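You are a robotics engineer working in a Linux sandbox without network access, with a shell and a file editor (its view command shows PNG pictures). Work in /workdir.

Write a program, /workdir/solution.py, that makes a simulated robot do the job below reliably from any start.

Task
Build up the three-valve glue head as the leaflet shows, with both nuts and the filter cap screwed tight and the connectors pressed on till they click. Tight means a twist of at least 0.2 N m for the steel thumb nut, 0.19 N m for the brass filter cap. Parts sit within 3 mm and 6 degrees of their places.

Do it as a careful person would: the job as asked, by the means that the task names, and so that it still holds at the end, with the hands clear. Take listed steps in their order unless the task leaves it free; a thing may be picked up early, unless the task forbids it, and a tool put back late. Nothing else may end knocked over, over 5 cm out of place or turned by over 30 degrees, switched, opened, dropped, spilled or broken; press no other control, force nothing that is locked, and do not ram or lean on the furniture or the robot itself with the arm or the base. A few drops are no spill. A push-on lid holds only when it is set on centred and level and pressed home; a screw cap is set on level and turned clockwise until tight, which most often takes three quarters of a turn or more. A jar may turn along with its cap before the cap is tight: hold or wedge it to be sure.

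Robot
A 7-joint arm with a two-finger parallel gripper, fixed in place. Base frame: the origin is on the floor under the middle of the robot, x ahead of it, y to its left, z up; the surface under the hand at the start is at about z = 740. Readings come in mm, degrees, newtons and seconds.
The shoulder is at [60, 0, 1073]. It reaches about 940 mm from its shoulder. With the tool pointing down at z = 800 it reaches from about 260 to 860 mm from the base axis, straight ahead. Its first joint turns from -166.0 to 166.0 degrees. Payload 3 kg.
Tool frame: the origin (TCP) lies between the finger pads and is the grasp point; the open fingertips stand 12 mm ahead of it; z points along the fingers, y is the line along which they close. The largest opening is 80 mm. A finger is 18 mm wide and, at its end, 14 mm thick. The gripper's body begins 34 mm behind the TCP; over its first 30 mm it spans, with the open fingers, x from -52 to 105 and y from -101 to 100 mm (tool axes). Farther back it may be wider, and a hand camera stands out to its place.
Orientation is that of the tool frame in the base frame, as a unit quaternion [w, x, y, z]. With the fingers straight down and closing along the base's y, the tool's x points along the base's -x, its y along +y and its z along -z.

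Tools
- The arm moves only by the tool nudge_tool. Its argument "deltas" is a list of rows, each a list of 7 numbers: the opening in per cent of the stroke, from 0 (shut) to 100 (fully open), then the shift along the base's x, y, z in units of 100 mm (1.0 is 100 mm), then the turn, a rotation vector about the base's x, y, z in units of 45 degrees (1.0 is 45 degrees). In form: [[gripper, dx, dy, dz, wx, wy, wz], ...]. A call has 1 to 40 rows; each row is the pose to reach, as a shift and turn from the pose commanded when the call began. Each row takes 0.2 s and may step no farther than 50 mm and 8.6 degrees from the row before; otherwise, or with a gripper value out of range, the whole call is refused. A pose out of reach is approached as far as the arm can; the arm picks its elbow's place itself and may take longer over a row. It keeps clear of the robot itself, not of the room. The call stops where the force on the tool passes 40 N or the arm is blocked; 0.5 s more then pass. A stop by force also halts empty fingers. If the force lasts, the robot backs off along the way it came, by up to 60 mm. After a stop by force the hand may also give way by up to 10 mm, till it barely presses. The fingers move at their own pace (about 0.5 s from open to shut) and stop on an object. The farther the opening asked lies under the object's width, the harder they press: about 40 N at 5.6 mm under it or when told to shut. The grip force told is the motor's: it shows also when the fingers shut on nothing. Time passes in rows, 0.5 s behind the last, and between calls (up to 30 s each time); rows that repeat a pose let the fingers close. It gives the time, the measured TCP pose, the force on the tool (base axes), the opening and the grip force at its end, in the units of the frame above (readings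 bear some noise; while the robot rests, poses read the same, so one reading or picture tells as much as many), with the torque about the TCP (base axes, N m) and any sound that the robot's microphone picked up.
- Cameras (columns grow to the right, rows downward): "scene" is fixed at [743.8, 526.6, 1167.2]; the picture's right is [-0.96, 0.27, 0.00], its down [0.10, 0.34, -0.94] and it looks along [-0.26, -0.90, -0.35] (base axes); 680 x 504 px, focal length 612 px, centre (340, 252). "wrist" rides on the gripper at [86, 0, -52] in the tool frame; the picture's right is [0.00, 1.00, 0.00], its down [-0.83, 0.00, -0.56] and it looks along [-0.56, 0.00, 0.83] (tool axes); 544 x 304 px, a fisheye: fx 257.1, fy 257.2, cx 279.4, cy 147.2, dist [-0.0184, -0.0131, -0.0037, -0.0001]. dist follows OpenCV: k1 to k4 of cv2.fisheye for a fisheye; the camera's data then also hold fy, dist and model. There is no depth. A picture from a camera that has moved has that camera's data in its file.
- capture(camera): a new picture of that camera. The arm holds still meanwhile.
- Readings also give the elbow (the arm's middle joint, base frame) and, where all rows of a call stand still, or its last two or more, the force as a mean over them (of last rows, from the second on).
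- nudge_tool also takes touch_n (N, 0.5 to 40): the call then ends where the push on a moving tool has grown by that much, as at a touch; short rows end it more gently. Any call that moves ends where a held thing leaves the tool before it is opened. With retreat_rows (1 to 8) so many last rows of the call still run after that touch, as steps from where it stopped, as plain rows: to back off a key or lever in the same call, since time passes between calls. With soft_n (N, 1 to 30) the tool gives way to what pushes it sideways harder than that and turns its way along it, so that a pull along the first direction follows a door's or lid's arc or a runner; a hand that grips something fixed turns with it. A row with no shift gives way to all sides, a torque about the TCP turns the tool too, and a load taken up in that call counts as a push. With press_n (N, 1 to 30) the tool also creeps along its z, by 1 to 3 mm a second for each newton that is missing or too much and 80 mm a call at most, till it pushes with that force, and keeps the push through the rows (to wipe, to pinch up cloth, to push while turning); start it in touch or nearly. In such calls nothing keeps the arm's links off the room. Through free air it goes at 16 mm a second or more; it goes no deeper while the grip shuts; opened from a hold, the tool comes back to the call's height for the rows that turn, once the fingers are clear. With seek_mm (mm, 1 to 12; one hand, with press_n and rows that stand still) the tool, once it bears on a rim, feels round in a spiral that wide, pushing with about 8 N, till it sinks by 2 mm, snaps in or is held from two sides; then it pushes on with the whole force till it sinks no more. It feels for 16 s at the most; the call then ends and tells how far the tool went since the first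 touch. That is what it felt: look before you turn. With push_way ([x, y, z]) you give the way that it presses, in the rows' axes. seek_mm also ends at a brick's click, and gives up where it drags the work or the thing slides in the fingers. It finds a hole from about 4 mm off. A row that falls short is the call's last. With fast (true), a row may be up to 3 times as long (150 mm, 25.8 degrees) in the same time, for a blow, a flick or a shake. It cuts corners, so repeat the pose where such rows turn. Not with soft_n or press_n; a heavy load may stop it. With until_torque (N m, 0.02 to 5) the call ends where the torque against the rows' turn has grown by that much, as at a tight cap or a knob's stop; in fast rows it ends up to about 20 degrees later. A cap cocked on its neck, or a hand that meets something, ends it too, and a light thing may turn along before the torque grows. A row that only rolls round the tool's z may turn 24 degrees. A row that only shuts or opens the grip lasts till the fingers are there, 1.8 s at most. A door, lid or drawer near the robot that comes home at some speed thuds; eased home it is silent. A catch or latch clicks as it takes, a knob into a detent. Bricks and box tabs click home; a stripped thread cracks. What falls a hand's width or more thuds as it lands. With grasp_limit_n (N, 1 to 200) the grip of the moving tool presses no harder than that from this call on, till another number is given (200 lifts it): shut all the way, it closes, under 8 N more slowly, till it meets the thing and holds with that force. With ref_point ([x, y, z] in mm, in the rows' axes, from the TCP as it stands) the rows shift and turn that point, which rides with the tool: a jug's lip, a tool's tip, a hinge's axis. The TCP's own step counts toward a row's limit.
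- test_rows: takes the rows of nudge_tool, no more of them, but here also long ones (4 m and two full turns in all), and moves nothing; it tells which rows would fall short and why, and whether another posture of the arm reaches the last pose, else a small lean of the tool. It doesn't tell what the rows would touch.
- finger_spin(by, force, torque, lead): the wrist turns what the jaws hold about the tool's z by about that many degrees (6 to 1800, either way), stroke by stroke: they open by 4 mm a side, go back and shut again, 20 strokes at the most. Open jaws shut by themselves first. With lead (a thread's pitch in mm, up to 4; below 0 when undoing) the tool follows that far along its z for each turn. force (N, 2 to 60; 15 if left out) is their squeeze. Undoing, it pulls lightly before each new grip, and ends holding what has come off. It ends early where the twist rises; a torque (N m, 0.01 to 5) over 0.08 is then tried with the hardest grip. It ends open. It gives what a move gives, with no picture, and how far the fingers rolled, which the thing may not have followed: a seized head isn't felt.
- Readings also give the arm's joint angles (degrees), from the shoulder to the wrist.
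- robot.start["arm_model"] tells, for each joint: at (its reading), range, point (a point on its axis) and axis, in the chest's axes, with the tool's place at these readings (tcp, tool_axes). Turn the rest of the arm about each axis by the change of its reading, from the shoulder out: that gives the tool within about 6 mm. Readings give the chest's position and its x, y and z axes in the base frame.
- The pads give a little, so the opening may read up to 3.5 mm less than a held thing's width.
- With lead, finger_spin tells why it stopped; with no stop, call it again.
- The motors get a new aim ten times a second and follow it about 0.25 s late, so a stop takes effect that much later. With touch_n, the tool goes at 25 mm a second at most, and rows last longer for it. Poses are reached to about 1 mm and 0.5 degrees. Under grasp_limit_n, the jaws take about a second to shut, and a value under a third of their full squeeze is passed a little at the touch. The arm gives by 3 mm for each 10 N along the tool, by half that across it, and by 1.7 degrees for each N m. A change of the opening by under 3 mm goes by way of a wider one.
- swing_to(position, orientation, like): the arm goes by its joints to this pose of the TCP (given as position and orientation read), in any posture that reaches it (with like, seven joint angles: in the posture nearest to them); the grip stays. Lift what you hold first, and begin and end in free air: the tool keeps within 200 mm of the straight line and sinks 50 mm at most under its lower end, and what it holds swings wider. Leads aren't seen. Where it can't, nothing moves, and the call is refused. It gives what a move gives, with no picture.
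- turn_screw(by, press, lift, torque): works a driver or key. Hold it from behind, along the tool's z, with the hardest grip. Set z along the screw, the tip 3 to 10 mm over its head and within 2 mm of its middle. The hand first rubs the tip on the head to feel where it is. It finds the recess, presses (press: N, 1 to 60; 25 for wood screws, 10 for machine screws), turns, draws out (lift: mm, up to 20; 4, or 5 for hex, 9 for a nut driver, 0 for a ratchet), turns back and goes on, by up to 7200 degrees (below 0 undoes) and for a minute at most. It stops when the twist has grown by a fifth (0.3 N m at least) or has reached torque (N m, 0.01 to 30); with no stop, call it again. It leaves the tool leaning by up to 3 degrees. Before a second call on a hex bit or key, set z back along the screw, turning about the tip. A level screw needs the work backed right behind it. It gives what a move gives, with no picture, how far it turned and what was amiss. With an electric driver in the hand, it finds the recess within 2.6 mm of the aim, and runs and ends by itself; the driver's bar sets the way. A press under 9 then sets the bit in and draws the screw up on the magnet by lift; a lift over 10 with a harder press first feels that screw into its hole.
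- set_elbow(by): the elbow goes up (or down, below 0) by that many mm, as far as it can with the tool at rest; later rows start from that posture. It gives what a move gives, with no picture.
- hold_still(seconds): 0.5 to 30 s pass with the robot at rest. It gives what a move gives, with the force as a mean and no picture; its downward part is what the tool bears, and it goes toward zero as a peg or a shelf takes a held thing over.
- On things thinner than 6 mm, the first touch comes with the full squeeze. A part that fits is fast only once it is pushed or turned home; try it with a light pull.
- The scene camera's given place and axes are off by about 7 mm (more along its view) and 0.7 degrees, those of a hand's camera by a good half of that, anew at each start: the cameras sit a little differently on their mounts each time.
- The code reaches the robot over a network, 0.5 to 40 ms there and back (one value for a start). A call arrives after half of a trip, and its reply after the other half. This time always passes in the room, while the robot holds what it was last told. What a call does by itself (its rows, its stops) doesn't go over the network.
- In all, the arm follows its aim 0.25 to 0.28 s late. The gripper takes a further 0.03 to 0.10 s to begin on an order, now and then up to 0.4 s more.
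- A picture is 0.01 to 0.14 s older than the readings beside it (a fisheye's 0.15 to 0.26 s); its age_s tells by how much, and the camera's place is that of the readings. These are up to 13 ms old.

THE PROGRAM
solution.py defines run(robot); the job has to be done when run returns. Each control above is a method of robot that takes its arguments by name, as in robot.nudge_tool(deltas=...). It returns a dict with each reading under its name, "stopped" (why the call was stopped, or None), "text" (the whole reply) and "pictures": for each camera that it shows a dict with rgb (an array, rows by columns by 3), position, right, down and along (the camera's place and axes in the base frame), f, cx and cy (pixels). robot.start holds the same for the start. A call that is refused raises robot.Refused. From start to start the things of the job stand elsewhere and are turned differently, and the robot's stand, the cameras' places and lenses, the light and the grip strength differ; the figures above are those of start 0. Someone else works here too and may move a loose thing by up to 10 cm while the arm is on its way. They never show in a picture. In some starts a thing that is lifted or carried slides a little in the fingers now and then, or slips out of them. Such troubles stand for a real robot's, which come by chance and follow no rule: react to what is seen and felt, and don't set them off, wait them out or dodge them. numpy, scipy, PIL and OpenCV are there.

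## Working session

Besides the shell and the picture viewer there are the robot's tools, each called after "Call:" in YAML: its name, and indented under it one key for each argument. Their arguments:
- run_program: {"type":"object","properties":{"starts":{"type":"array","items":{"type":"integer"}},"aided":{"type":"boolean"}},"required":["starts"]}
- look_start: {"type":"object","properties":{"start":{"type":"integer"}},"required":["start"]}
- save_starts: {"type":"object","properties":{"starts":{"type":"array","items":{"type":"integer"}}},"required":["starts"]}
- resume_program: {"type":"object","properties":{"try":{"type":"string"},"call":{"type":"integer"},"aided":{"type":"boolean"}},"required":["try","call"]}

Start 0 reads:
t: 0.0
position: [548.9, -66.8, 1145.2]
orientation: [0.0, 0.0, 1.0, 0.0]
wrist_force: [0.0, -0.9, -0.5]
torque: [0.01, 0.01, -0.03]
width: 80.0
finger_force: 0.1
joint angles: [-5.7, -11.9, -1.9, 121.0, -0.4, 71.0, -7.5]
elbow: [76.7, -0.8, 1401.6]
chest position: [-0.1, 0.0, 1073.1]
chest axes: [[1.0, 0.0, 0.0], [0.0, 1.0, 0.0], [0.0, 0.0, 1.0]]
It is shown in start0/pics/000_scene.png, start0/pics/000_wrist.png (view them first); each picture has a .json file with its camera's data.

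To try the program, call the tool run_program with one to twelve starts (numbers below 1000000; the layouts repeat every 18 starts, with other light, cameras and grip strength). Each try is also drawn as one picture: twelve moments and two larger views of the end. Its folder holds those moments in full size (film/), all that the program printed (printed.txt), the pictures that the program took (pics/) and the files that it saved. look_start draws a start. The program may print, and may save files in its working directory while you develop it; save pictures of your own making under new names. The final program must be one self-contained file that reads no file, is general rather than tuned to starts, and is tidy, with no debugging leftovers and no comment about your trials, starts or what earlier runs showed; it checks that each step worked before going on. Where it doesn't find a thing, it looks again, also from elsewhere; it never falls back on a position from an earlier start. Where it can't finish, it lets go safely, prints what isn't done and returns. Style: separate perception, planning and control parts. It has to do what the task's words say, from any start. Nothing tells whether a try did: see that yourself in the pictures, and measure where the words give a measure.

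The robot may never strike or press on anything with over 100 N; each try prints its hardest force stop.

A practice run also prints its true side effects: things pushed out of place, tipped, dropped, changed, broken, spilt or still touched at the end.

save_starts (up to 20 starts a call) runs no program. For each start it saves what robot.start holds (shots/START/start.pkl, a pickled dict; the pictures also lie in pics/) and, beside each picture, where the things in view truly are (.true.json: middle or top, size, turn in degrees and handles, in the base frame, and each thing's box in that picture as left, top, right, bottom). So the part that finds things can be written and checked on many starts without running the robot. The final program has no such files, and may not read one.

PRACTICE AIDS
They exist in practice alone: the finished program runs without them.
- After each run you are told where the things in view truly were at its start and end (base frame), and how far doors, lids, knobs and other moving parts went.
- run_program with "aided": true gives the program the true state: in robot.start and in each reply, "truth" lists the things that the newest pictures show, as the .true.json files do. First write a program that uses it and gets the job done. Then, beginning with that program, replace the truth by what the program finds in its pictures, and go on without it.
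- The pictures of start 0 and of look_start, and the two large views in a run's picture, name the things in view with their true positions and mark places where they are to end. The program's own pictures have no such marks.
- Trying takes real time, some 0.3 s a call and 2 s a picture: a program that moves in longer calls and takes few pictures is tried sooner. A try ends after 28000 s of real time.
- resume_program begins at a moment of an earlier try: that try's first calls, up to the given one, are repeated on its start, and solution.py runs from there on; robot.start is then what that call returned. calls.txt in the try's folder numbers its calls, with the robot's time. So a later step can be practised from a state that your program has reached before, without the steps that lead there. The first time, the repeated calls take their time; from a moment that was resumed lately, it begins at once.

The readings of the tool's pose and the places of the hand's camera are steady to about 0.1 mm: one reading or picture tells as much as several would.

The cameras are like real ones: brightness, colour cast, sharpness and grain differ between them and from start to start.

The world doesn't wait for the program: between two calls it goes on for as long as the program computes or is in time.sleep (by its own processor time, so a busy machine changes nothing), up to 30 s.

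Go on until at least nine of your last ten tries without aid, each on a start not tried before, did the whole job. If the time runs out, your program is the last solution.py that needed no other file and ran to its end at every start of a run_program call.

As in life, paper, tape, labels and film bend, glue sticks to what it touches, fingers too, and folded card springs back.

```bash
cd /workdir; ls -laR . | head -50; cat start0/pics/*.json; nproc; free -g
```

```text
.:
total 16
drwxr-xr-x  4 agent agent 4096 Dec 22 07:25 .
drwxr-xr-x 22 root  root  4096 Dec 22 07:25 ..
drwxr-xr-x  2 agent agent 4096 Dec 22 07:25 pics
drwxr-xr-x  3 agent agent 4096 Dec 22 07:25 start0

./pics:
total 8
drwxr-xr-x 2 agent agent 4096 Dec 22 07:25 .
drwxr-xr-x 4 agent agent 4096 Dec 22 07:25 ..

./start0:
total 12
drwxr-xr-x 3 agent agent 4096 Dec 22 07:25 .
drwxr-xr-x 4 agent agent 4096 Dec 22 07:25 ..
drwxr-xr-x 2 agent agent 4096 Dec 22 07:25 pics

./start0/pics:
total 688
drwxr-xr-x 2 agent agent   4096 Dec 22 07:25 .
drwxr-xr-x 3 agent agent   4096 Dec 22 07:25 ..
-rw-r--r-- 1 agent agent    196 Jan  1  1970 000_scene.json
-rw-r--r-- 1 agent agent 441645 Jan  1  1970 000_scene.png
-rw-r--r-- 1 agent agent    271 Jan  1  1970 000_wrist.json
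-rw-r--r-- 1 agent agent 242443 Jan  1  1970 000_wrist.png
{"position": [743.8, 526.6, 1167.2], "right": [-0.9617, 0.2743, 0.0], "down": [0.0961, 0.3369, -0.9366], "along": [-0.2569, -0.9007, -0.3504], "f": 612.2, "cx": 340.0, "cy": 252.0, "age_s": 0.098}{"position": [462.9, -66.8, 1197.5], "right": [-0.0, 1.0, -0.0004], "down": [0.8271, 0.0002, 0.5622], "along": [0.5622, -0.0003, -0.8271], "f": 257.1, "cx": 279.4, "cy": 147.2, "fy": 257.2, "dist": [-0.0184, -0.0131, -0.0037, -0.0001], "model": "fisheye", "age_s": 0.238}2
               total        used        free      shared  buff/cache   available
Mem:               3           0           3           0           0           3
Swap:              0           0           0
```

View /workdir/start0/pics/000_scene.png

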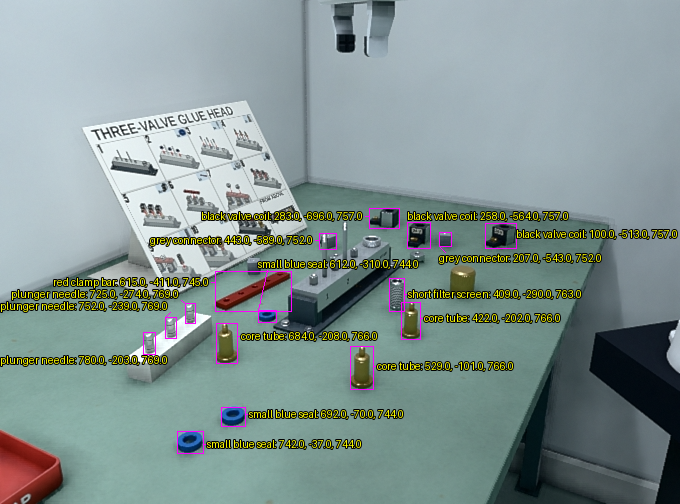

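View /workdir/start0/pics/000_wrist.png

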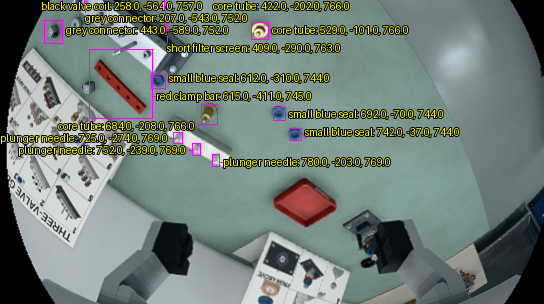

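Call:
save_starts:
  starts: [0,1,2,3,4,5,6,7,8,9,10,11,12,13,14,15,16,17]

```text
shots/0: start.pkl, pics/000_scene.true.json, pics/000_wrist.true.json
shots/1: start.pkl, pics/000_scene.true.json, pics/000_wrist.true.json
shots/2: start.pkl, pics/000_scene.true.json, pics/000_wrist.true.json
shots/3: start.pkl, pics/000_scene.true.json, pics/000_wrist.true.json
shots/4: start.pkl, pics/000_scene.true.json, pics/000_wrist.true.json
shots/5: start.pkl, pics/000_scene.true.json, pics/000_wrist.true.json
shots/6: start.pkl, pics/000_scene.true.json, pics/000_wrist.true.json
shots/7: start.pkl, pics/000_scene.true.json, pics/000_wrist.true.json
shots/8: start.pkl, pics/000_scene.true.json, pics/000_wrist.true.json
shots/9: start.pkl, pics/000_scene.true.json, pics/000_wrist.true.json
shots/10: start.pkl, pics/000_scene.true.json, pics/000_wrist.true.json
shots/11: start.pkl, pics/000_scene.true.json, pics/000_wrist.true.json
shots/12: start.pkl, pics/000_scene.true.json, pics/000_wrist.true.json
shots/13: start.pkl, pics/000_scene.true.json, pics/000_wrist.true.json
shots/14: start.pkl, pics/000_scene.true.json, pics/000_wrist.true.json
shots/15: start.pkl, pics/000_scene.true.json, pics/000_wrist.true.json
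shots/16: start.pkl, pics/000_scene.true.json, pics/000_wrist.true.json
shots/17: start.pkl, pics/000_scene.true.json, pics/000_wrist.true.json
```

Call:
look_start:
  start: 1

```text
t: 0.0
position: [439.6, 204.8, 1050.1]
orientation: [0.0, 0.0, 1.0, 0.0]
wrist_force: [0.5, -0.2, 0.9]
torque: [0.03, 0.01, 0.0]
width: 80.2
finger_force: 0.1
joint angles: [28.0, -18.7, 0.3, 142.0, 0.1, 56.7, 28.3]
elbow: [36.3, -10.5, 1396.8]
chest position: [-0.1, -0.2, 1072.9]
chest axes: [[1.0, 0.0, 0.0], [0.0, 1.0, 0.0], [0.0, 0.0, 1.0]]
pictures: runs/002_start1/pics/000_scene.png, runs/002_start1/pics/000_wrist.png
```

View /workdir/runs/002_start1/pics/000_scene.png

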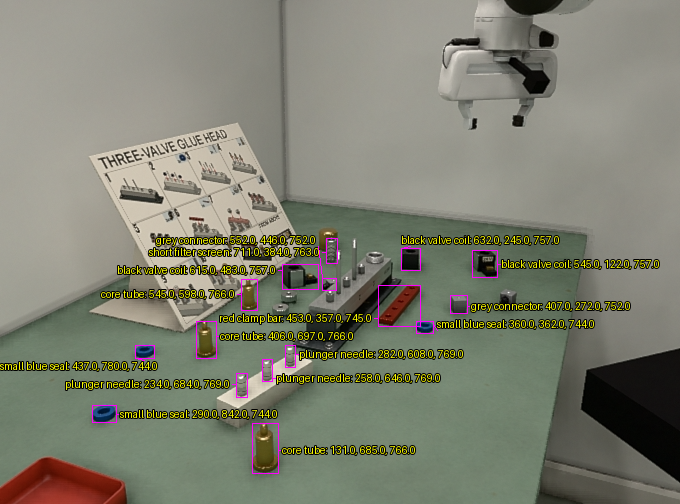

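View /workdir/runs/002_start1/pics/000_wrist.png

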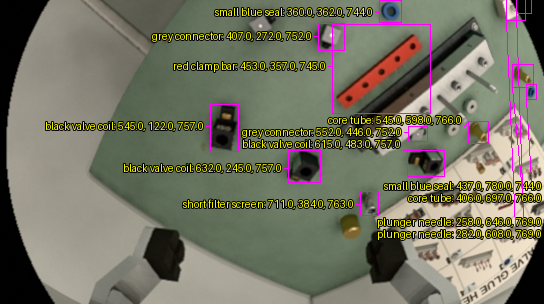

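```bash
cd /workdir; ls shots/0 shots/0/pics; cat shots/0/pics/000_scene.true.json; echo; cat shots/0/pics/000_wrist.true.json; python3 -c "
import pickle
d=pickle.load(open('shots/0/start.pkl','rb'))
for k,v in d.items():
    if k!='pictures': print(k,v)
print({k:(v.keys()) for k,v in d['pictures'].items()})
"; python3 -V; pip list 2>/dev/null
```

```text
shots/0:
pics
start.pkl

shots/0/pics:
000_scene.json
000_scene.png
000_scene.true.json
000_wrist.json
000_wrist.png
000_wrist.true.json
{"time_s": 0.0, "things": [{"name": "small blue seal", "centre": [692.0, -70.0, 744.0], "size": [26.0, 26.0, 8.0], "yaw": 132.0, "tilt": 0, "foot_top_z": [740.0, 748.0], "box": [221, 407, 245, 426]}, {"name": "plunger needle", "centre": [780.0, -203.0, 769.0], "size": [12.0, 12.0, 50.0], "yaw": -127.0, "tilt": 0, "foot_top_z": [744.0, 794.0], "box": [143, 332, 155, 354]}, {"name": "core tube", "centre": [529.0, -101.0, 766.0], "size": [28.0, 28.0, 51.0], "yaw": 118.0, "tilt": 0, "foot_top_z": [740.0, 791.0], "box": [350, 346, 373, 389]}, {"name": "black valve coil", "centre": [258.0, -564.0, 757.0], "size": [34.0, 60.0, 34.0], "yaw": 138.0, "tilt": 0, "foot_top_z": [740.0, 774.0], "box": [407, 222, 430, 248]}, {"name": "small blue seal", "centre": [612.0, -310.0, 744.0], "size": [26.0, 26.0, 8.0], "yaw": -180.0, "tilt": 0, "foot_top_z": [740.0, 748.0], "box": [258, 310, 276, 322]}, {"name": "plunger needle", "centre": [752.0, -239.0, 769.0], "size": [12.0, 12.0, 50.0], "yaw": -127.0, "tilt": 0, "foot_top_z": [744.0, 794.0], "box": [165, 317, 176, 338]}, {"name": "core tube", "centre": [684.0, -208.0, 766.0], "size": [28.0, 28.0, 51.0], "yaw": 31.0, "tilt": 0, "foot_top_z": [740.0, 791.0], "box": [216, 323, 237, 363]}, {"name": "black valve coil", "centre": [283.0, -696.0, 757.0], "size":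 [34.0, 60.0, 34.0], "yaw": 52.0, "tilt": 0, "foot_top_z": [740.0, 774.0], "box": [369, 208, 399, 228]}, {"name": "small blue seal", "centre": [742.0, -37.0, 744.0], "size": [26.0, 26.0, 8.0], "yaw": 156.0, "tilt": 0, "foot_top_z": [740.0, 748.0], "box": [177, 431, 203, 453]}, {"name": "plunger needle", "centre": [725.0, -274.0, 769.0], "size": [12.0, 12.0, 50.0], "yaw": -127.0, "tilt": 0, "foot_top_z": [744.0, 794.0], "box": [185, 303, 195, 323]}, {"name": "core tube", "centre": [422.0, -202.0, 766.0], "size": [28.0, 28.0, 51.0], "yaw": -174.0, "tilt": 0, "foot_top_z": [740.0, 791.0], "box": [401, 302, 420, 339]}, {"name": "black valve coil", "centre": [100.0, -513.0, 757.0], "size": [34.0, 60.0, 34.0], "yaw": 112.0, "tilt": 0, "foot_top_z": [740.0, 774.0], "box": [485, 223, 516, 248]}, {"name": "red clamp bar", "centre": [615.0, -411.0, 745.0], "size": [158.0, 24.0, 10.0], "yaw": -141.0, "tilt": 0, "foot_top_z": [740.0, 750.0], "box": [215, 271, 291, 311]}, {"name": "short filter screen", "centre": [409.0, -290.0, 763.0], "size": [22.0, 22.0, 46.0], "yaw": -26.0, "tilt": 0, "foot_top_z": [740.0, 786.0], "box": [389, 278, 404, 311]}, {"name": "grey connector", "centre": [443.0, -589.0, 752.0], "size": [22.0, 32.0, 24.0], "yaw": 120.0, "tilt": 0, "foot_top_z": [740.0, 764.0], "box": [319, 233, 336, 249]}, {"name": "grey connector", "centre": [207.0, -543.0, 752.0], "size": [22.0, 32.0, 24.0], "yaw": -24.0, "tilt": 0, "foot_top_z": [740.0, 764.0], "box": [439, 232, 451, 246]}]}
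{"time_s": 0.0, "things": [{"name": "small blue seal", "centre": [692.0, -70.0, 744.0], "size": [26.0, 26.0, 8.0], "yaw": 132.0, "tilt": 0, "foot_top_z": [740.0, 748.0], "box": [273, 107, 285, 120]}, {"name": "plunger needle", "centre": [780.0, -203.0, 769.0], "size": [12.0, 12.0, 50.0], "yaw": -127.0, "tilt": 0, "foot_top_z": [744.0, 794.0], "box": [212, 154, 219, 166]}, {"name": "core tube", "centre": [529.0, -101.0, 766.0], "size": [28.0, 28.0, 51.0], "yaw": 118.0, "tilt": 0, "foot_top_z": [740.0, 791.0], "box": [251, 22, 268, 39]}, {"name": "black valve coil", "centre": [258.0, -564.0, 757.0], "size": [34.0, 60.0, 34.0], "yaw": 138.0, "tilt": 0, "foot_top_z": [740.0, 774.0], "box": [41, -64, 83, -15]}, {"name": "small blue seal", "centre": [612.0, -310.0, 744.0], "size": [26.0, 26.0, 8.0], "yaw": -180.0, "tilt": 0, "foot_top_z": [740.0, 748.0], "box": [151, 74, 165, 88]}, {"name": "plunger needle", "centre": [752.0, -239.0, 769.0], "size": [12.0, 12.0, 50.0], "yaw": -127.0, "tilt": 0, "foot_top_z": [744.0, 794.0], "box": [192, 143, 200, 155]}, {"name": "core tube", "centre": [684.0, -208.0, 766.0], "size": [28.0, 28.0, 51.0], "yaw": 31.0, "tilt": 0, "foot_top_z": [740.0, 791.0], "box": [201, 104, 217, 124]}, {"name": "black valve coil", "centre": [283.0, -696.0, 757.0], "size": [34.0, 60.0, 34.0], "yaw": 52.0, "tilt": 0, "foot_top_z": [740.0, 774.0]}, {"name": "small blue seal", "centre": [742.0, -37.0, 744.0], "size": [26.0, 26.0, 8.0], "yaw": 156.0, "tilt": 0, "foot_top_z": [740.0, 748.0], "box": [289, 128, 301, 140]}, {"name": "plunger needle", "centre": [725.0, -274.0, 769.0], "size": [12.0, 12.0, 50.0], "yaw": -127.0, "tilt": 0, "foot_top_z": [744.0, 794.0], "box": [173, 132, 182, 143]}, {"name": "core tube", "centre": [422.0, -202.0, 766.0], "size": [28.0, 28.0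, 51.0], "yaw": -174.0, "tilt": 0, "foot_top_z": [740.0, 791.0], "box": [186, -31, 209, -13]}, {"name": "black valve coil", "centre": [100.0, -513.0, 757.0], "size": [34.0, 60.0, 34.0], "yaw": 112.0, "tilt": 0, "foot_top_z": [740.0, 774.0]}, {"name": "red clamp bar", "centre": [615.0, -411.0, 745.0], "size": [158.0, 24.0, 10.0], "yaw": -141.0, "tilt": 0, "foot_top_z": [740.0, 750.0], "box": [89, 49, 152, 118]}, {"name": "short filter screen", "centre": [409.0, -290.0, 763.0], "size": [22.0, 22.0, 46.0], "yaw": -26.0, "tilt": 0, "foot_top_z": [740.0, 786.0], "box": [135, -31, 163, -10]}, {"name": "grey connector", "centre": [443.0, -589.0, 752.0], "size": [22.0, 32.0, 24.0], "yaw": 120.0, "tilt": 0, "foot_top_z": [740.0, 764.0], "box": [44, 20, 62, 43]}, {"name": "grey connector", "centre": [207.0, -543.0, 752.0], "size": [22.0, 32.0, 24.0], "yaw": -24.0, "tilt": 0, "foot_top_z": [740.0, 764.0], "box": [59, -71, 81, -48]}]}stopped None
text t: 0.0
position: [548.9, -66.8, 1145.2]
orientation: [0.0, 0.0, 1.0, 0.0]
wrist_force: [0.0, -0.9, -0.5]
torque: [0.01, 0.01, -0.03]
width: 80.0
finger_force: 0.1
joint angles: [-5.7, -11.9, -1.9, 121.0, -0.4, 71.0, -7.5]
elbow: [76.7, -0.8, 1401.6]
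chest position: [-0.1, 0.0, 1073.1]
chest axes: [[1.0, 0.0, 0.0], [0.0, 1.0, 0.0], [0.0, 0.0, 1.0]]
t 0.0
position [548.9, -66.8, 1145.2]
orientation [0.0, 0.0, 1.0, 0.0]
wrist_force [0.0, -0.9, -0.5]
torque [0.01, 0.01, -0.03]
width 80.0
finger_force 0.1
joint angles [-5.7, -11.9, -1.9, 121.0, -0.4, 71.0, -7.5]
elbow [76.7, -0.8, 1401.6]
chest position [-0.1, 0.0, 1073.1]
chest axes [[1.0, 0.0, 0.0], [0.0, 1.0, 0.0], [0.0, 0.0, 1.0]]
arm_model {'at': [-5.7, -11.94, -1.92, 120.97, -0.42, 70.96, -7.45], 'range': [[-164.0, 164.0], [-99.0, 99.0], [-164.0, 164.0], [6.0, 174.0], [-164.0, 164.0], [-33.0, 179.0], [-209.0, 119.0]], 'point': [[60.0, 0.0, 0.0], [60.0, 0.0, 0.0], [-5.0, 6.5, 309.2], [75.0, -4.3, 326.2], [461.5, -55.4, 279.0], [461.5, -55.4, 279.0], [548.8, -66.8, 172.0]], 'axis': [[0.0, 0.0, 1.0], [0.0994, 0.995, 0.0], [-0.2058, 0.0206, 0.9784], [0.132, 0.9912, 0.0069], [0.9373, -0.1226, -0.3261], [0.1296, 0.9916, 0.0], [0.0001, 0.0, -1.0]], 'slides': [False, False, False, False, False, False, False], 'tcp': [548.8, -66.8, 72.0], 'tool_axes': [[-1.0, 0.0, -0.0001], [0.0, 1.0, 0.0], [0.0001, 0.0, -1.0]]}
{'scene': dict_keys(['position', 'right', 'down', 'along', 'f', 'cx', 'cy', 'age_s', 'rgb']), 'wrist': dict_keys(['position', 'right', 'down', 'along', 'f', 'cx', 'cy', 'fy', 'dist', 'model', 'age_s', 'rgb'])}
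Python 3.13.15
```

View /workdir/view/scenes0.png

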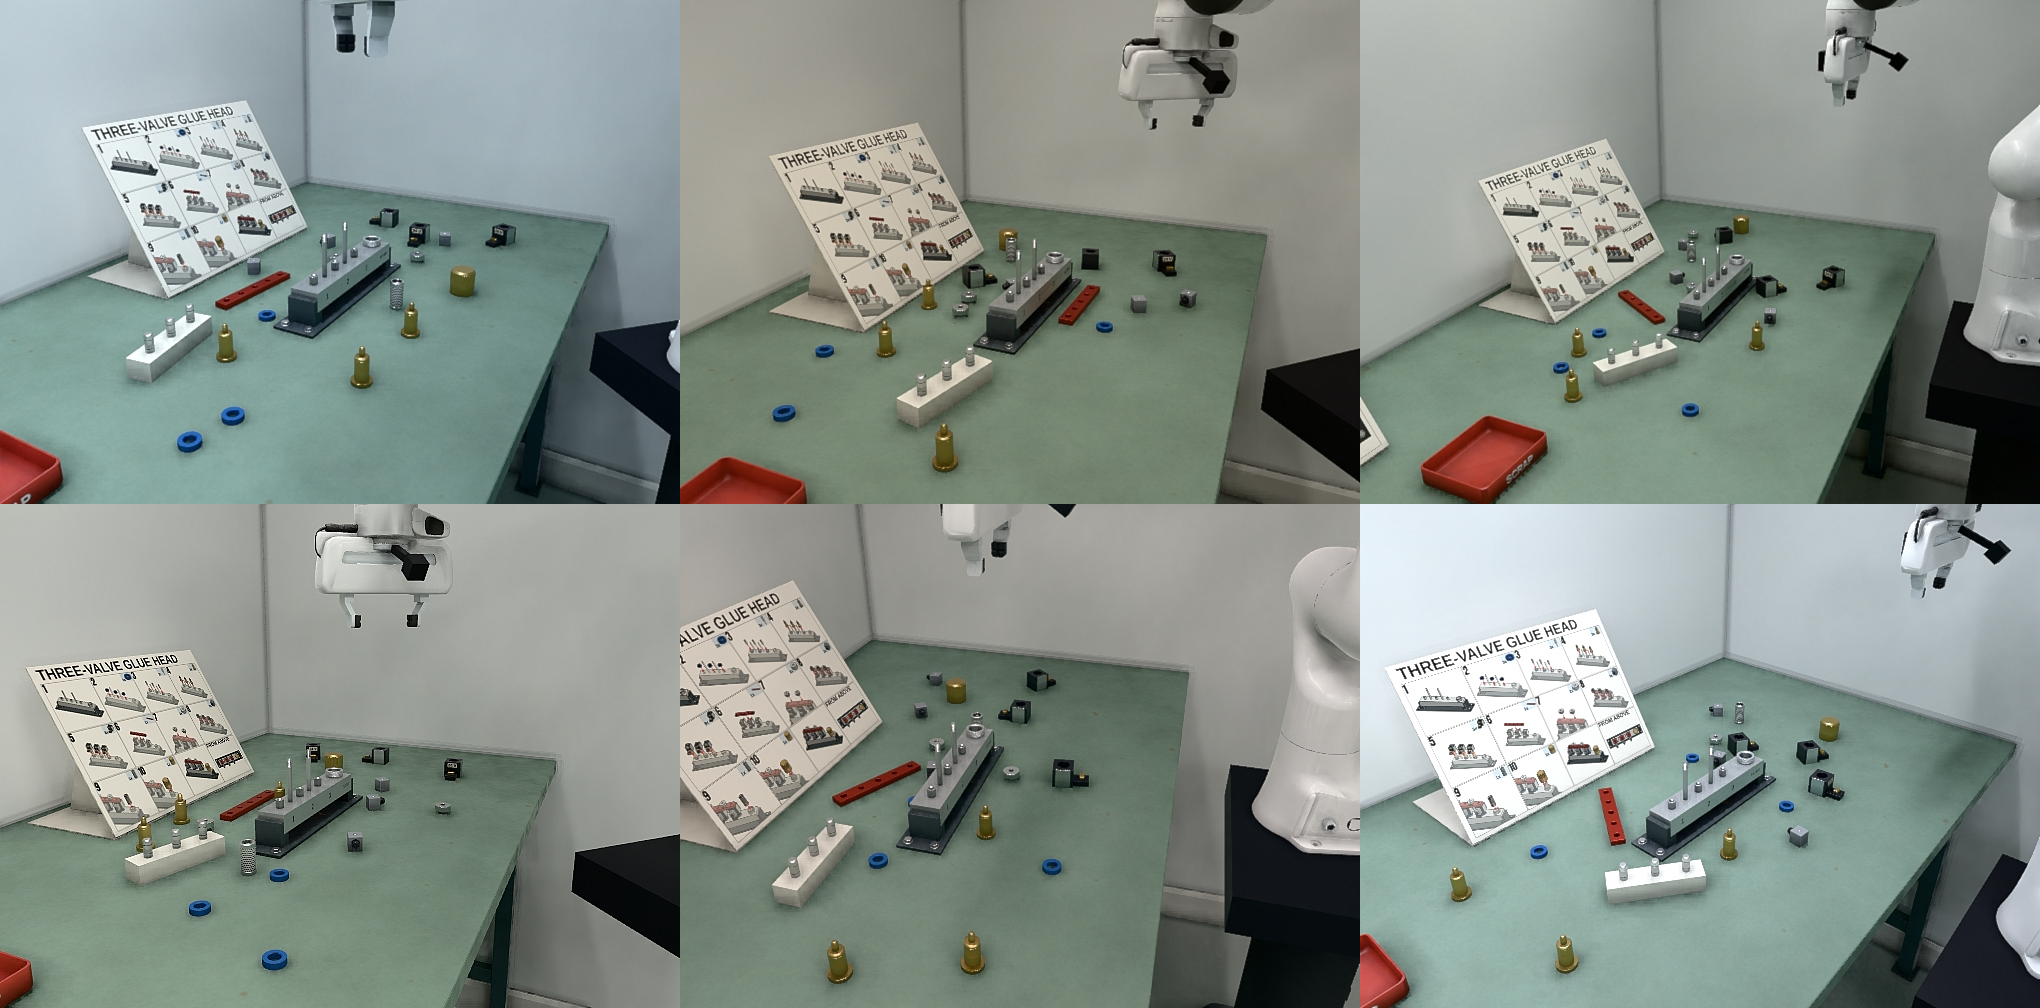

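View /workdir/view/leaf.png

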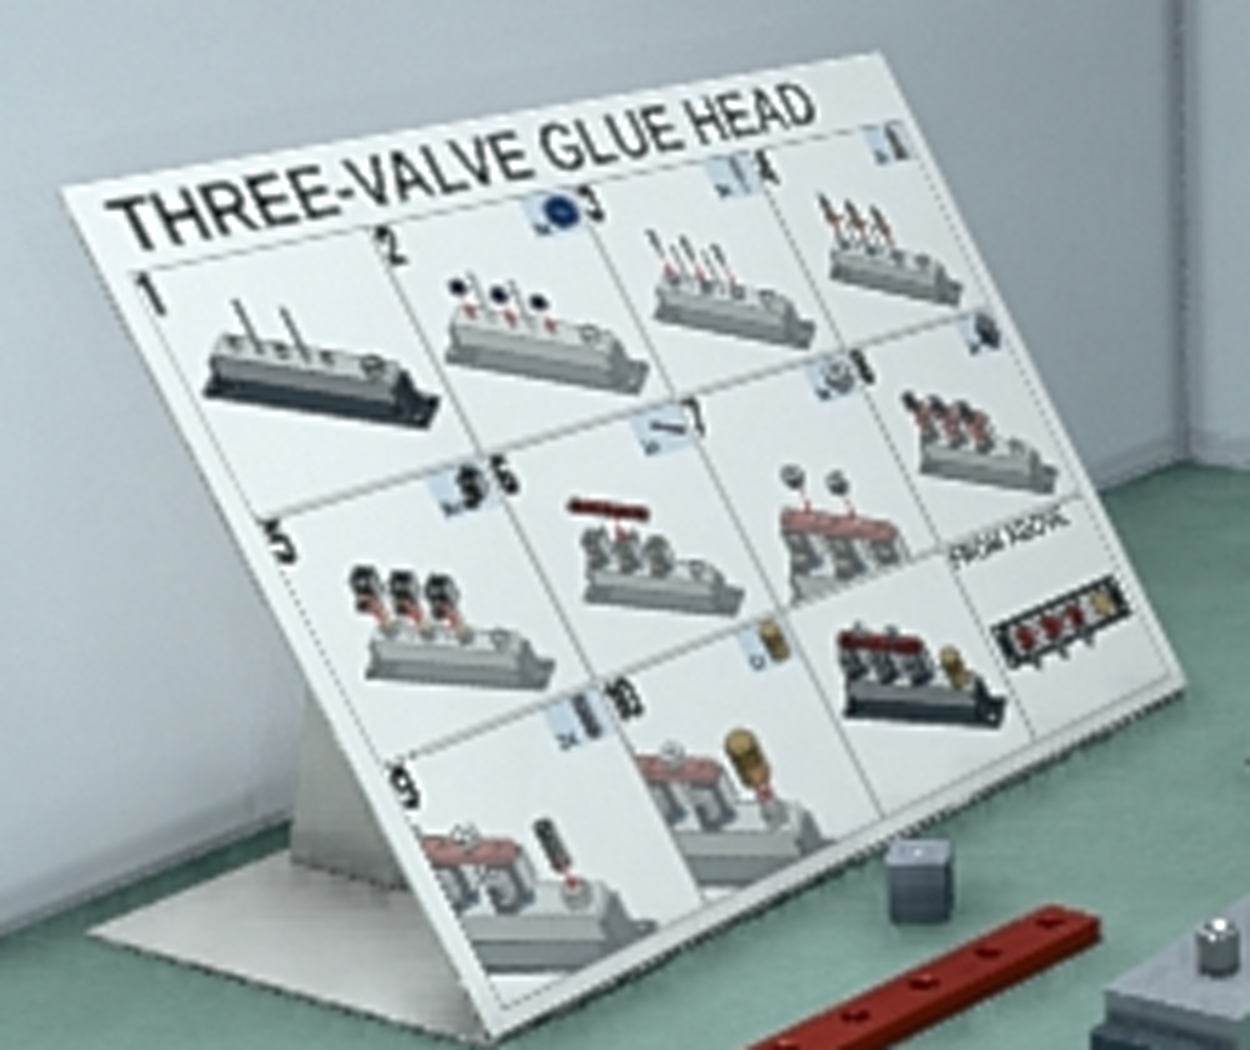

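View /workdir/view/scenes1.png

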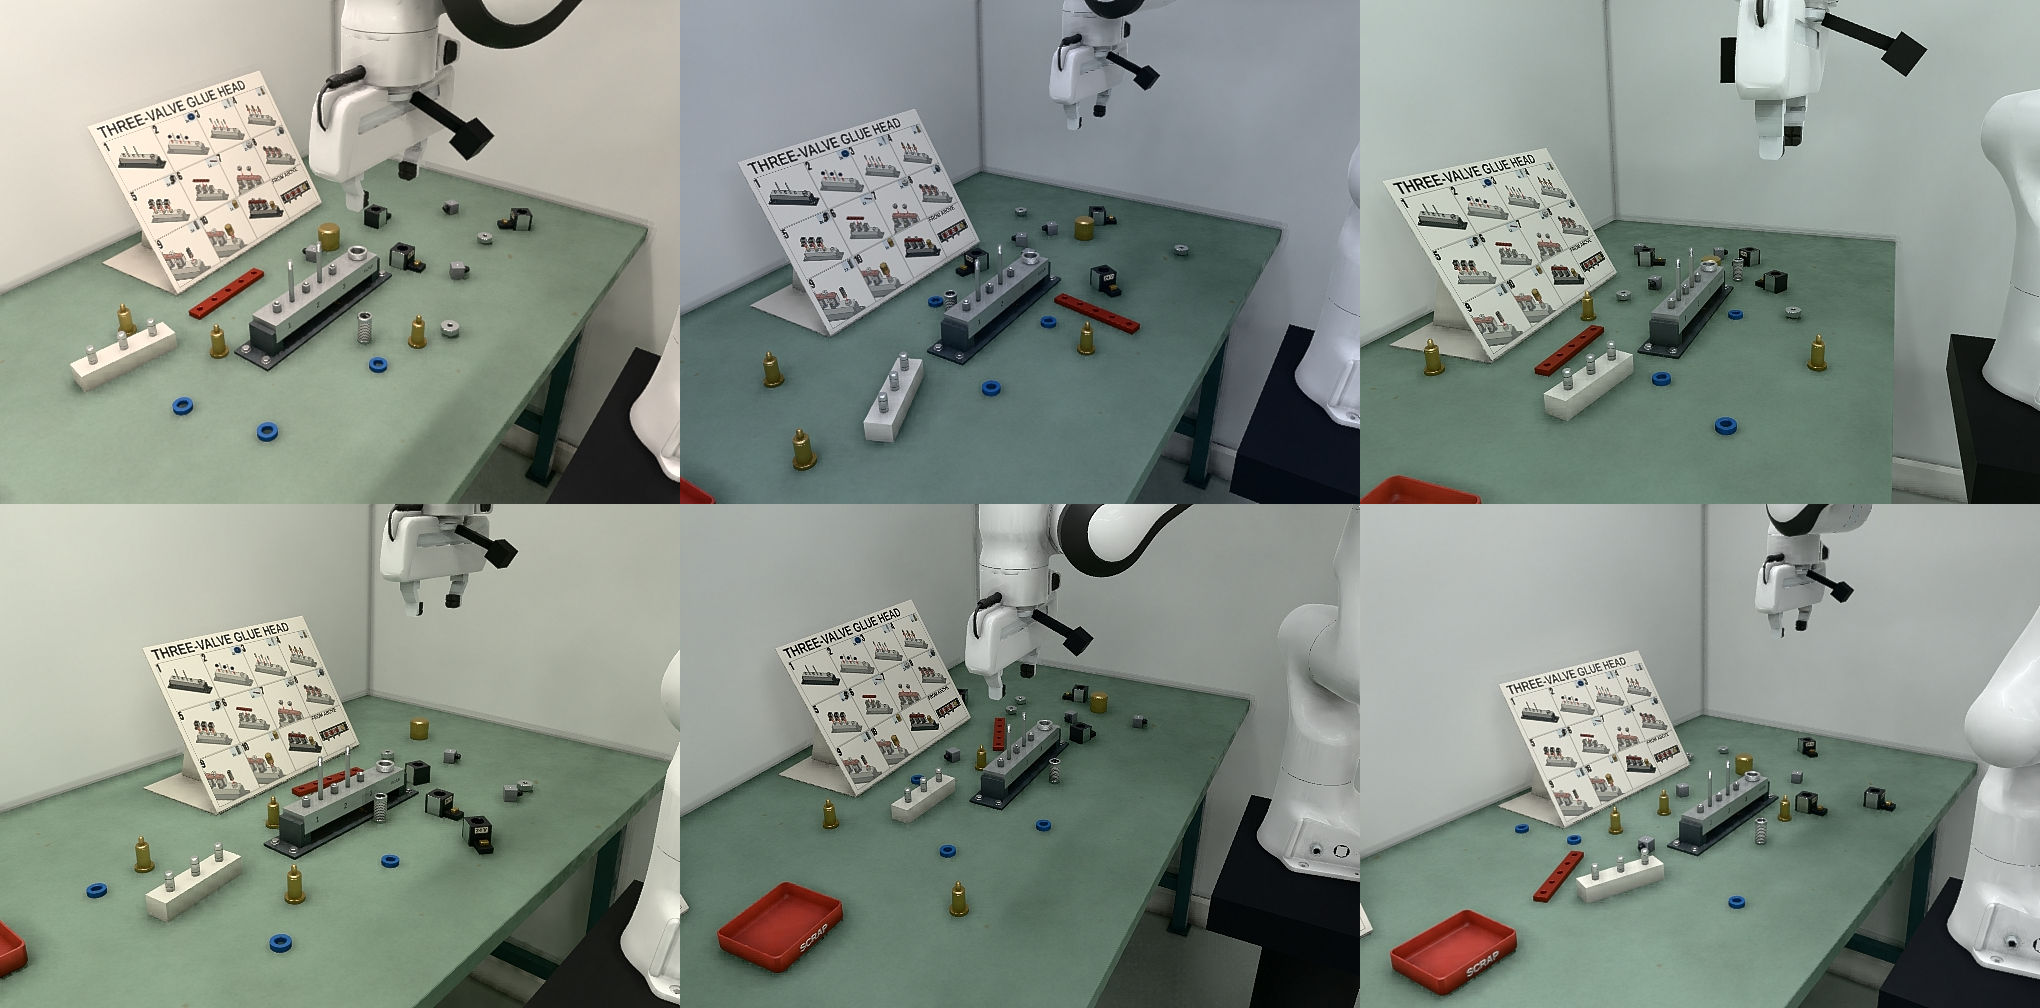

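View /workdir/view/scenes2.png

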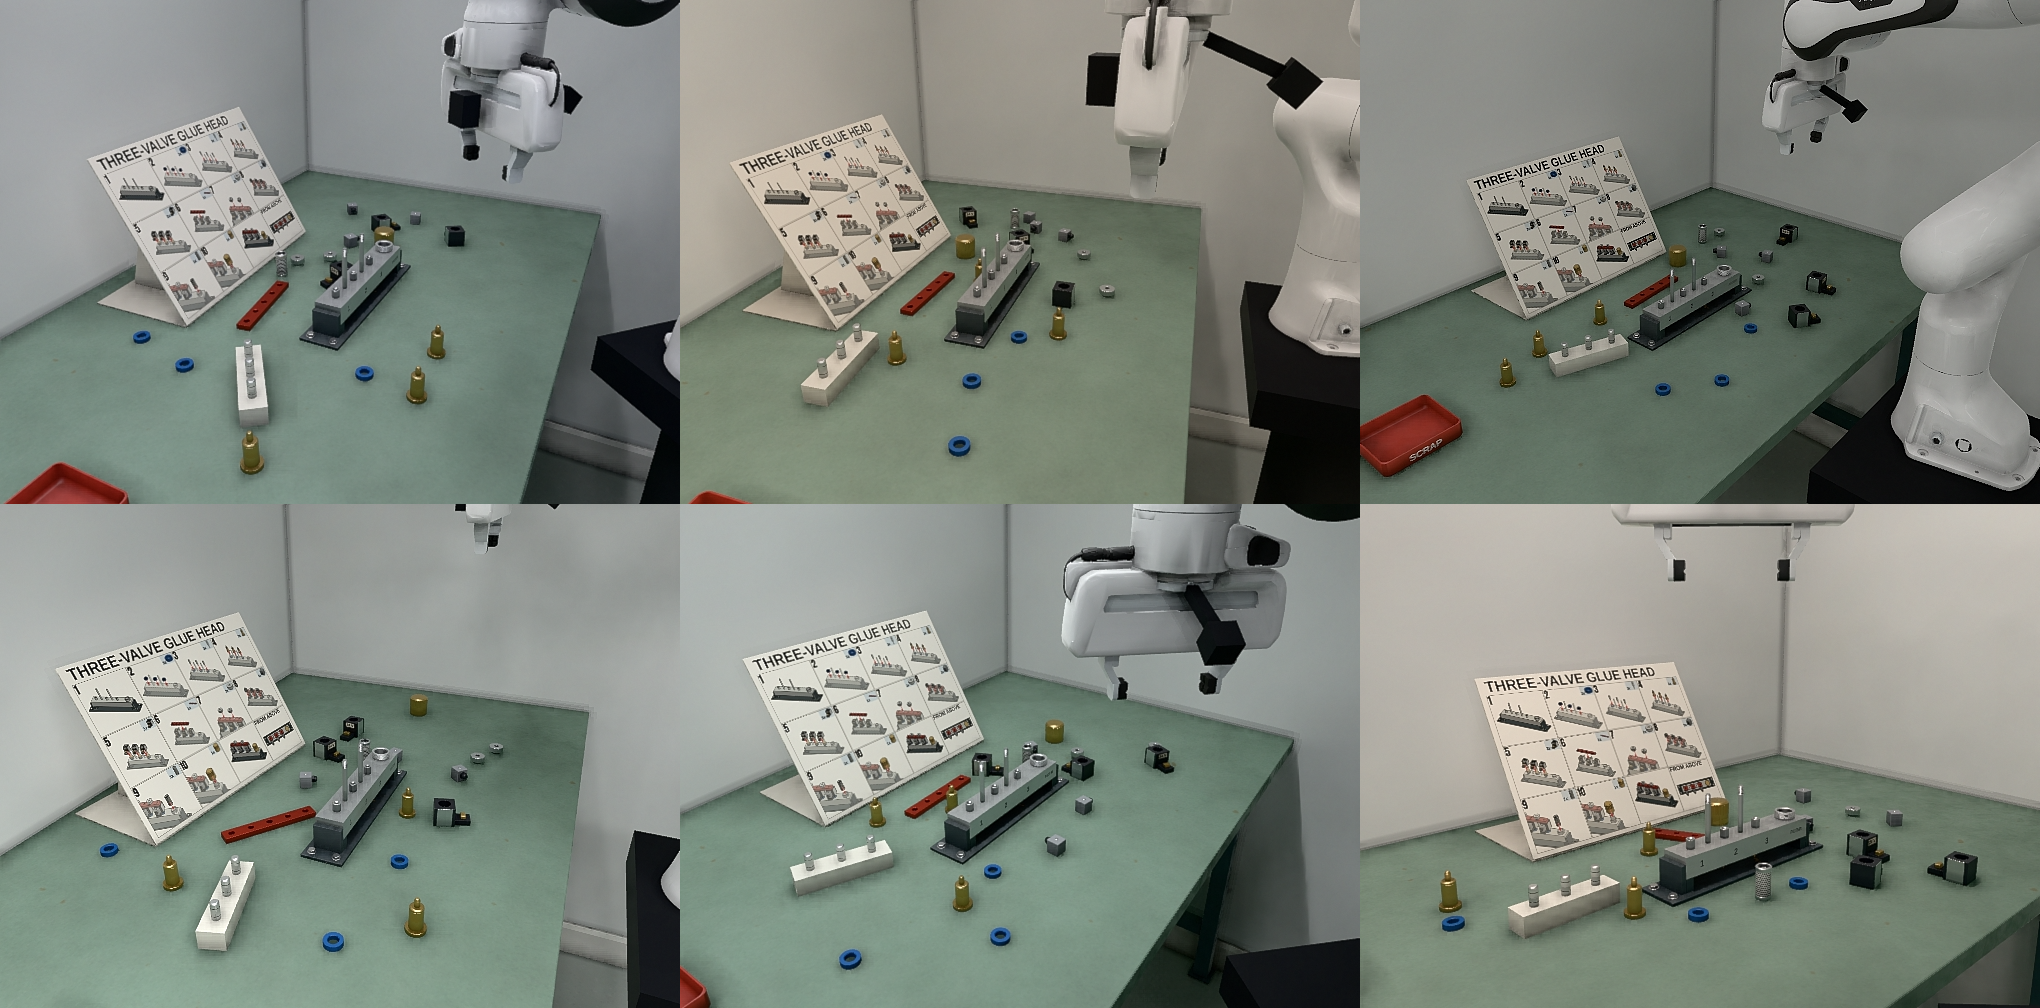

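```bash
cd /workdir; python3 -c "
import pickle,json,numpy as np,collections
for i in range(18):
    d=pickle.load(open(f'shots/{i}/start.pkl','rb'))
    s=d['pictures']['scene'];w=d['pictures']['wrist']
    t=json.load(open(f'shots/{i}/pics/000_scene.true.json'))['things']
    print(i,d['position'],d['orientation'],d['chest position'],'cam',s['position'],s['along'],s['f'],'w',w['f'],w['cx'],w['cy'],w['dist'])
    r=[int(np.hypot(*x['centre'][:2])) for x in t]
    a=[int(np.degrees(np.arctan2(x['centre'][1],x['centre'][0]))) for x in t]
    print('    r',min(r),max(r),'ang',min(a),max(a),'z',min(x['foot_top_z'][0] for x in t), dict(collections.Counter(x['name'] for x in t)))
"
```

```text
0 [548.9, -66.8, 1145.2] [0.0, 0.0, 1.0, 0.0] [-0.1, 0.0, 1073.1] cam [ 743.8  526.6 1167.2] [-0.2569 -0.9007 -0.3504] 612.2 w 257.1 279.4 147.2 [-0.0184 -0.0131 -0.0037 -0.0001]
    r 467 805 ang -78 -2 z 740.0 {'small blue seal': 3, 'plunger needle': 3, 'core tube': 3, 'black valve coil': 3, 'red clamp bar': 1, 'short filter screen': 1, 'grey connector': 2}
1 [439.6, 204.8, 1050.1] [0.0, 0.0, 1.0, 0.0] [-0.1, -0.2, 1072.9] cam [-432.4  818.3 1184.9] [ 0.8783 -0.3523 -0.3233] 632.6 w 257.1 279.4 147.2 [-0.0184 -0.0131 -0.0037 -0.0001]
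    r 489 894 ang 12 79 z 740.0 {'small blue seal': 3, 'plunger needle': 3, 'core tube': 3, 'black valve coil': 3, 'red clamp bar': 1, 'short filter screen': 1, 'grey connector': 2}
2 [398.3, -83.9, 1141.9] [0.0, 0.0, 1.0, 0.0] [-0.1, 0.0, 1073.0] cam [  79.9 1229.8 1331.1] [ 0.3951 -0.8472 -0.355 ] 692.4 w 257.1 279.4 147.2 [-0.0184 -0.0131 -0.0037 -0.0001]
    r 425 839 ang -20 42 z 740.0 {'small blue seal': 3, 'plunger needle': 3, 'core tube': 3, 'black valve coil': 3, 'red clamp bar': 1, 'short filter screen': 1, 'grey connector': 2}
3 [314.2, 463.2, 1079.8] [0.0, 0.0, 1.0, 0.0] [-0.2, -0.2, 1073.0] cam [-511.5  836.1 1099.6] [ 0.9084 -0.3342 -0.2511] 609.1 w 257.1 279.4 147.2 [-0.0184 -0.0131 -0.0037 -0.0001]
    r 592 934 ang 16 86 z 740.0 {'small blue seal': 3, 'plunger needle': 3, 'core tube': 3, 'black valve coil': 3, 'red clamp bar': 1, 'short filter screen': 1, 'grey connector': 2}
4 [509.4, 139.3, 1134.7] [0.0, 0.0, 1.0, 0.0] [0.1, 0.0, 1073.0] cam [ 265.3  903.8 1313.4] [ 0.2351 -0.8339 -0.4994] 649.7 w 257.1 279.4 147.2 [-0.0184 -0.0131 -0.0037 -0.0001]
    r 419 850 ang -33 42 z 740.0 {'small blue seal': 3, 'plunger needle': 3, 'core tube': 3, 'black valve coil': 3, 'red clamp bar': 1, 'short filter screen': 1, 'grey connector': 2}
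5 [410.7, -273.7, 1093.9] [0.0, 0.0, 1.0, 0.0] [-0.2, -0.1, 1073.0] cam [  61.5  723.9 1320. ] [ 0.558  -0.665  -0.4963] 580.0 w 257.1 279.4 147.2 [-0.0184 -0.0131 -0.0037 -0.0001]
    r 432 865 ang -19 41 z 740.0 {'small blue seal': 3, 'plunger needle': 3, 'core tube': 3, 'black valve coil': 3, 'red clamp bar': 1, 'short filter screen': 1, 'grey connector': 2}
6 [389.2, 212.1, 1065.1] [0.0, 0.0, 1.0, 0.0] [-0.0, -0.0, 1073.1] cam [  57.   713.9 1329.7] [ 0.5357 -0.6907 -0.4858] 629.2 w 257.1 279.4 147.2 [-0.0184 -0.0131 -0.0037 -0.0001]
    r 427 846 ang -39 34 z 740.0 {'small blue seal': 3, 'plunger needle': 3, 'core tube': 3, 'black valve coil': 3, 'red clamp bar': 1, 'short filter screen': 1, 'grey connector': 2}
7 [506.6, -53.7, 1060.6] [0.0, 0.0, 1.0, 0.0] [-0.0, -0.2, 1072.9] cam [  86.4  864.1 1302.7] [ 0.4578 -0.7747 -0.4363] 642.2 w 257.1 279.4 147.2 [-0.0184 -0.0131 -0.0037 -0.0001]
    r 430 866 ang -31 39 z 740.0 {'small blue seal': 3, 'plunger needle': 3, 'core tube': 3, 'black valve coil': 3, 'red clamp bar': 1, 'short filter screen': 1, 'grey connector': 2}
8 [370.5, 313.0, 1094.4] [0.0, 0.0, 1.0, 0.0] [0.0, -0.0, 1073.0] cam [ 281.2  816.7 1150.5] [ 0.2935 -0.9109 -0.29  ] 572.7 w 257.1 279.4 147.2 [-0.0184 -0.0131 -0.0037 -0.0001]
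    r 359 914 ang -34 28 z 740.0 {'small blue seal': 3, 'plunger needle': 3, 'core tube': 3, 'black valve coil': 3, 'red clamp bar': 1, 'short filter screen': 1, 'grey connector': 2}
9 [442.2, -25.3, 1104.3] [0.0, 0.0, 1.0, 0.0] [-0.0, -0.1, 1073.0] cam [ -50.7  737.4 1230.6] [ 0.6264 -0.695  -0.3529] 665.2 w 257.1 279.4 147.2 [-0.0184 -0.0131 -0.0037 -0.0001]
    r 386 789 ang -32 34 z 740.0 {'small blue seal': 3, 'plunger needle': 3, 'core tube': 3, 'black valve coil': 3, 'red clamp bar': 1, 'short filter screen': 1, 'grey connector': 2}
10 [458.4, 290.5, 1057.8] [0.0, 0.0, 1.0, 0.0] [-0.0, -0.1, 1073.0] cam [  57.6 1093.2 1374.6] [ 0.399  -0.8108 -0.4282] 692.4 w 257.1 279.4 147.2 [-0.0184 -0.0131 -0.0037 -0.0001]
    r 490 921 ang -33 40 z 740.0 {'small blue seal': 3, 'plunger needle': 3, 'core tube': 3, 'black valve coil': 3, 'red clamp bar': 1, 'short filter screen': 1, 'grey connector': 2}
11 [488.6, -156.1, 1125.1] [0.0, 0.0, 1.0, 0.0] [-0.0, 0.1, 1072.9] cam [ -44.8  960.4 1314.5] [ 0.5019 -0.8001 -0.3285] 692.4 w 257.1 279.4 147.2 [-0.0184 -0.0131 -0.0037 -0.0001]
    r 440 906 ang -44 20 z 740.0 {'small blue seal': 3, 'plunger needle': 3, 'core tube': 3, 'black valve coil': 3, 'red clamp bar': 1, 'short filter screen': 1, 'grey connector': 2}
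12 [408.1, -103.7, 1059.0] [0.0, 0.0, 1.0, 0.0] [-0.0, 0.2, 1072.9] cam [ 796.9  499.2 1263.1] [-0.2915 -0.8595 -0.42  ] 595.9 w 257.1 279.4 147.2 [-0.0184 -0.0131 -0.0037 -0.0001]
    r 456 913 ang -69 -2 z 740.0 {'small blue seal': 3, 'plunger needle': 3, 'core tube': 3, 'black valve coil': 3, 'red clamp bar': 1, 'short filter screen': 1, 'grey connector': 2}
13 [320.1, 459.5, 1109.2] [0.0, 0.0, 1.0, 0.0] [0.1, 0.1, 1073.0] cam [ 291.4  909.6 1234.6] [ 0.277  -0.8664 -0.4155] 554.4 w 257.1 279.4 147.2 [-0.0184 -0.0131 -0.0037 -0.0001]
    r 477 826 ang -25 40 z 740.0 {'small blue seal': 3, 'plunger needle': 3, 'core tube': 3, 'black valve coil': 3, 'red clamp bar': 1, 'short filter screen': 1, 'grey connector': 2}
14 [391.0, -69.5, 1135.3] [0.0, 0.0, 1.0, 0.0] [0.2, 0.0, 1073.1] cam [-219.7  930.  1471.4] [ 0.5875 -0.687  -0.4276] 692.4 w 257.1 279.4 147.2 [-0.0184 -0.0131 -0.0037 -0.0001]
    r 417 859 ang -34 28 z 740.0 {'small blue seal': 3, 'plunger needle': 3, 'core tube': 3, 'black valve coil': 3, 'red clamp bar': 1, 'short filter screen': 1, 'grey connector': 2}
15 [455.3, -222.8, 1156.7] [0.0, 0.0, 1.0, 0.0] [0.1, 0.1, 1073.1] cam [ 282.5  764.7 1262.7] [ 0.3586 -0.8249 -0.4369] 575.4 w 257.1 279.4 147.2 [-0.0184 -0.0131 -0.0037 -0.0001]
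    r 440 931 ang -22 29 z 740.0 {'small blue seal': 3, 'plunger needle': 3, 'core tube': 3, 'black valve coil': 3, 'red clamp bar': 1, 'short filter screen': 1, 'grey connector': 2}
16 [177.2, 336.0, 1103.2] [0.0, 0.0, 1.0, 0.0] [-0.0, 0.0, 1073.0] cam [-339.1  571.3 1298.8] [ 0.8743 -0.1481 -0.4622] 588.6 w 257.1 279.4 147.2 [-0.0184 -0.0131 -0.0037 -0.0001]
    r 546 852 ang 9 71 z 740.0 {'small blue seal': 3, 'plunger needle': 3, 'core tube': 3, 'black valve coil': 3, 'red clamp bar': 1, 'short filter screen': 1, 'grey connector': 2}
17 [170.3, 421.0, 1153.2] [0.0, 0.0, 1.0, 0.0] [0.1, 0.1, 1073.0] cam [-452.2  417.8 1135.6] [ 0.9747  0.0281 -0.2219] 673.7 w 257.1 279.4 147.2 [-0.0184 -0.0131 -0.0037 -0.0001]
    r 491 892 ang 12 67 z 740.0 {'small blue seal': 3, 'plunger needle': 3, 'core tube': 3, 'black valve coil': 3, 'red clamp bar': 1, 'short filter screen': 1, 'grey connector': 2}
```

```bash
cd /workdir; python3 -c "
import pickle,json,numpy as np,collections
for i in range(18):
    t=json.load(open(f'shots/{i}/pics/000_scene.true.json'))['things']
    t2=json.load(open(f'shots/{i}/pics/000_wrist.true.json'))['things']
    print(i,len(t),len(t2),[(x['name'],x['centre'][:2],int(np.hypot(x['centre'][0]-60,x['centre'][1]))) for x in t if np.hypot(x['centre'][0]-60,x['centre'][1])>770], 'min',min(int(np.hypot(x['centre'][0]-60,x['centre'][1])) for x in t))
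"
python3 -c "
import cv2,numpy as np
ims=[cv2.imread(f'shots/{i}/pics/000_wrist.png') for i in range(18)]
m=np.vstack([np.hstack(ims[k*3:k*3+3]) for k in range(6)])
cv2.imwrite(f'view/wrists.png',m)
"
```

```text
0 16 16 [] min 414
1 16 16 [('small blue seal', [437.0, 780.0], 866), ('small blue seal', [290.0, 842.0], 872), ('core tube', [406.0, 697.0], 778)] min 440
2 16 16 [('small blue seal', [729.0, 417.0], 788)] min 367
3 16 16 [('plunger needle', [306.0, 813.0], 849), ('core tube', [408.0, 812.0], 883), ('small blue seal', [180.0, 762.0], 771), ('plunger needle', [327.0, 773.0], 817), ('core tube', [508.0, 748.0], 871), ('black valve coil', [843.0, 404.0], 881), ('plunger needle', [348.0, 733.0], 787), ('red clamp bar', [545.0, 622.0], 788)] min 558
4 16 16 [('grey connector', [788.0, -319.0], 794)] min 359
5 16 16 [('core tube', [723.0, 476.0], 816)] min 373
6 16 16 [('plunger needle', [737.0, 390.0], 781), ('core tube', [792.0, 299.0], 790)] min 368
7 16 16 [('core tube', [765.0, 407.0], 814)] min 372
8 16 16 [('core tube', [879.0, 229.0], 850), ('black valve coil', [774.0, -326.0], 784), ('grey connector', [827.0, -390.0], 860)] min 299
9 16 16 [] min 328
10 16 16 [('core tube', [797.0, 317.0], 802), ('black valve coil', [884.0, -259.0], 863)] min 434
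11 16 16 [('small blue seal', [897.0, 131.0], 847), ('black valve coil', [626.0, -579.0], 809)] min 384
12 16 16 [('small blue seal', [842.0, -355.0], 858), ('grey connector', [351.0, -751.0], 805)] min 401
13 16 16 [('plunger needle', [723.0, 401.0], 774)] min 417
14 16 16 [('short filter screen', [804.0, -305.0], 804)] min 360
15 16 16 [('small blue seal', [900.0, 240.0], 873)] min 380
16 16 16 [('plunger needle', [393.0, 744.0], 815), ('plunger needle', [408.0, 702.0], 783), ('core tube', [541.0, 659.0], 815), ('black valve coil', [689.0, 451.0], 773), ('red clamp bar', [608.0, 552.0], 777)] min 522
17 16 16 [('small blue seal', [306.0, 753.0], 792), ('core tube', [355.0, 776.0], 830), ('grey connector', [849.0, 275.0], 835)] min 433
```

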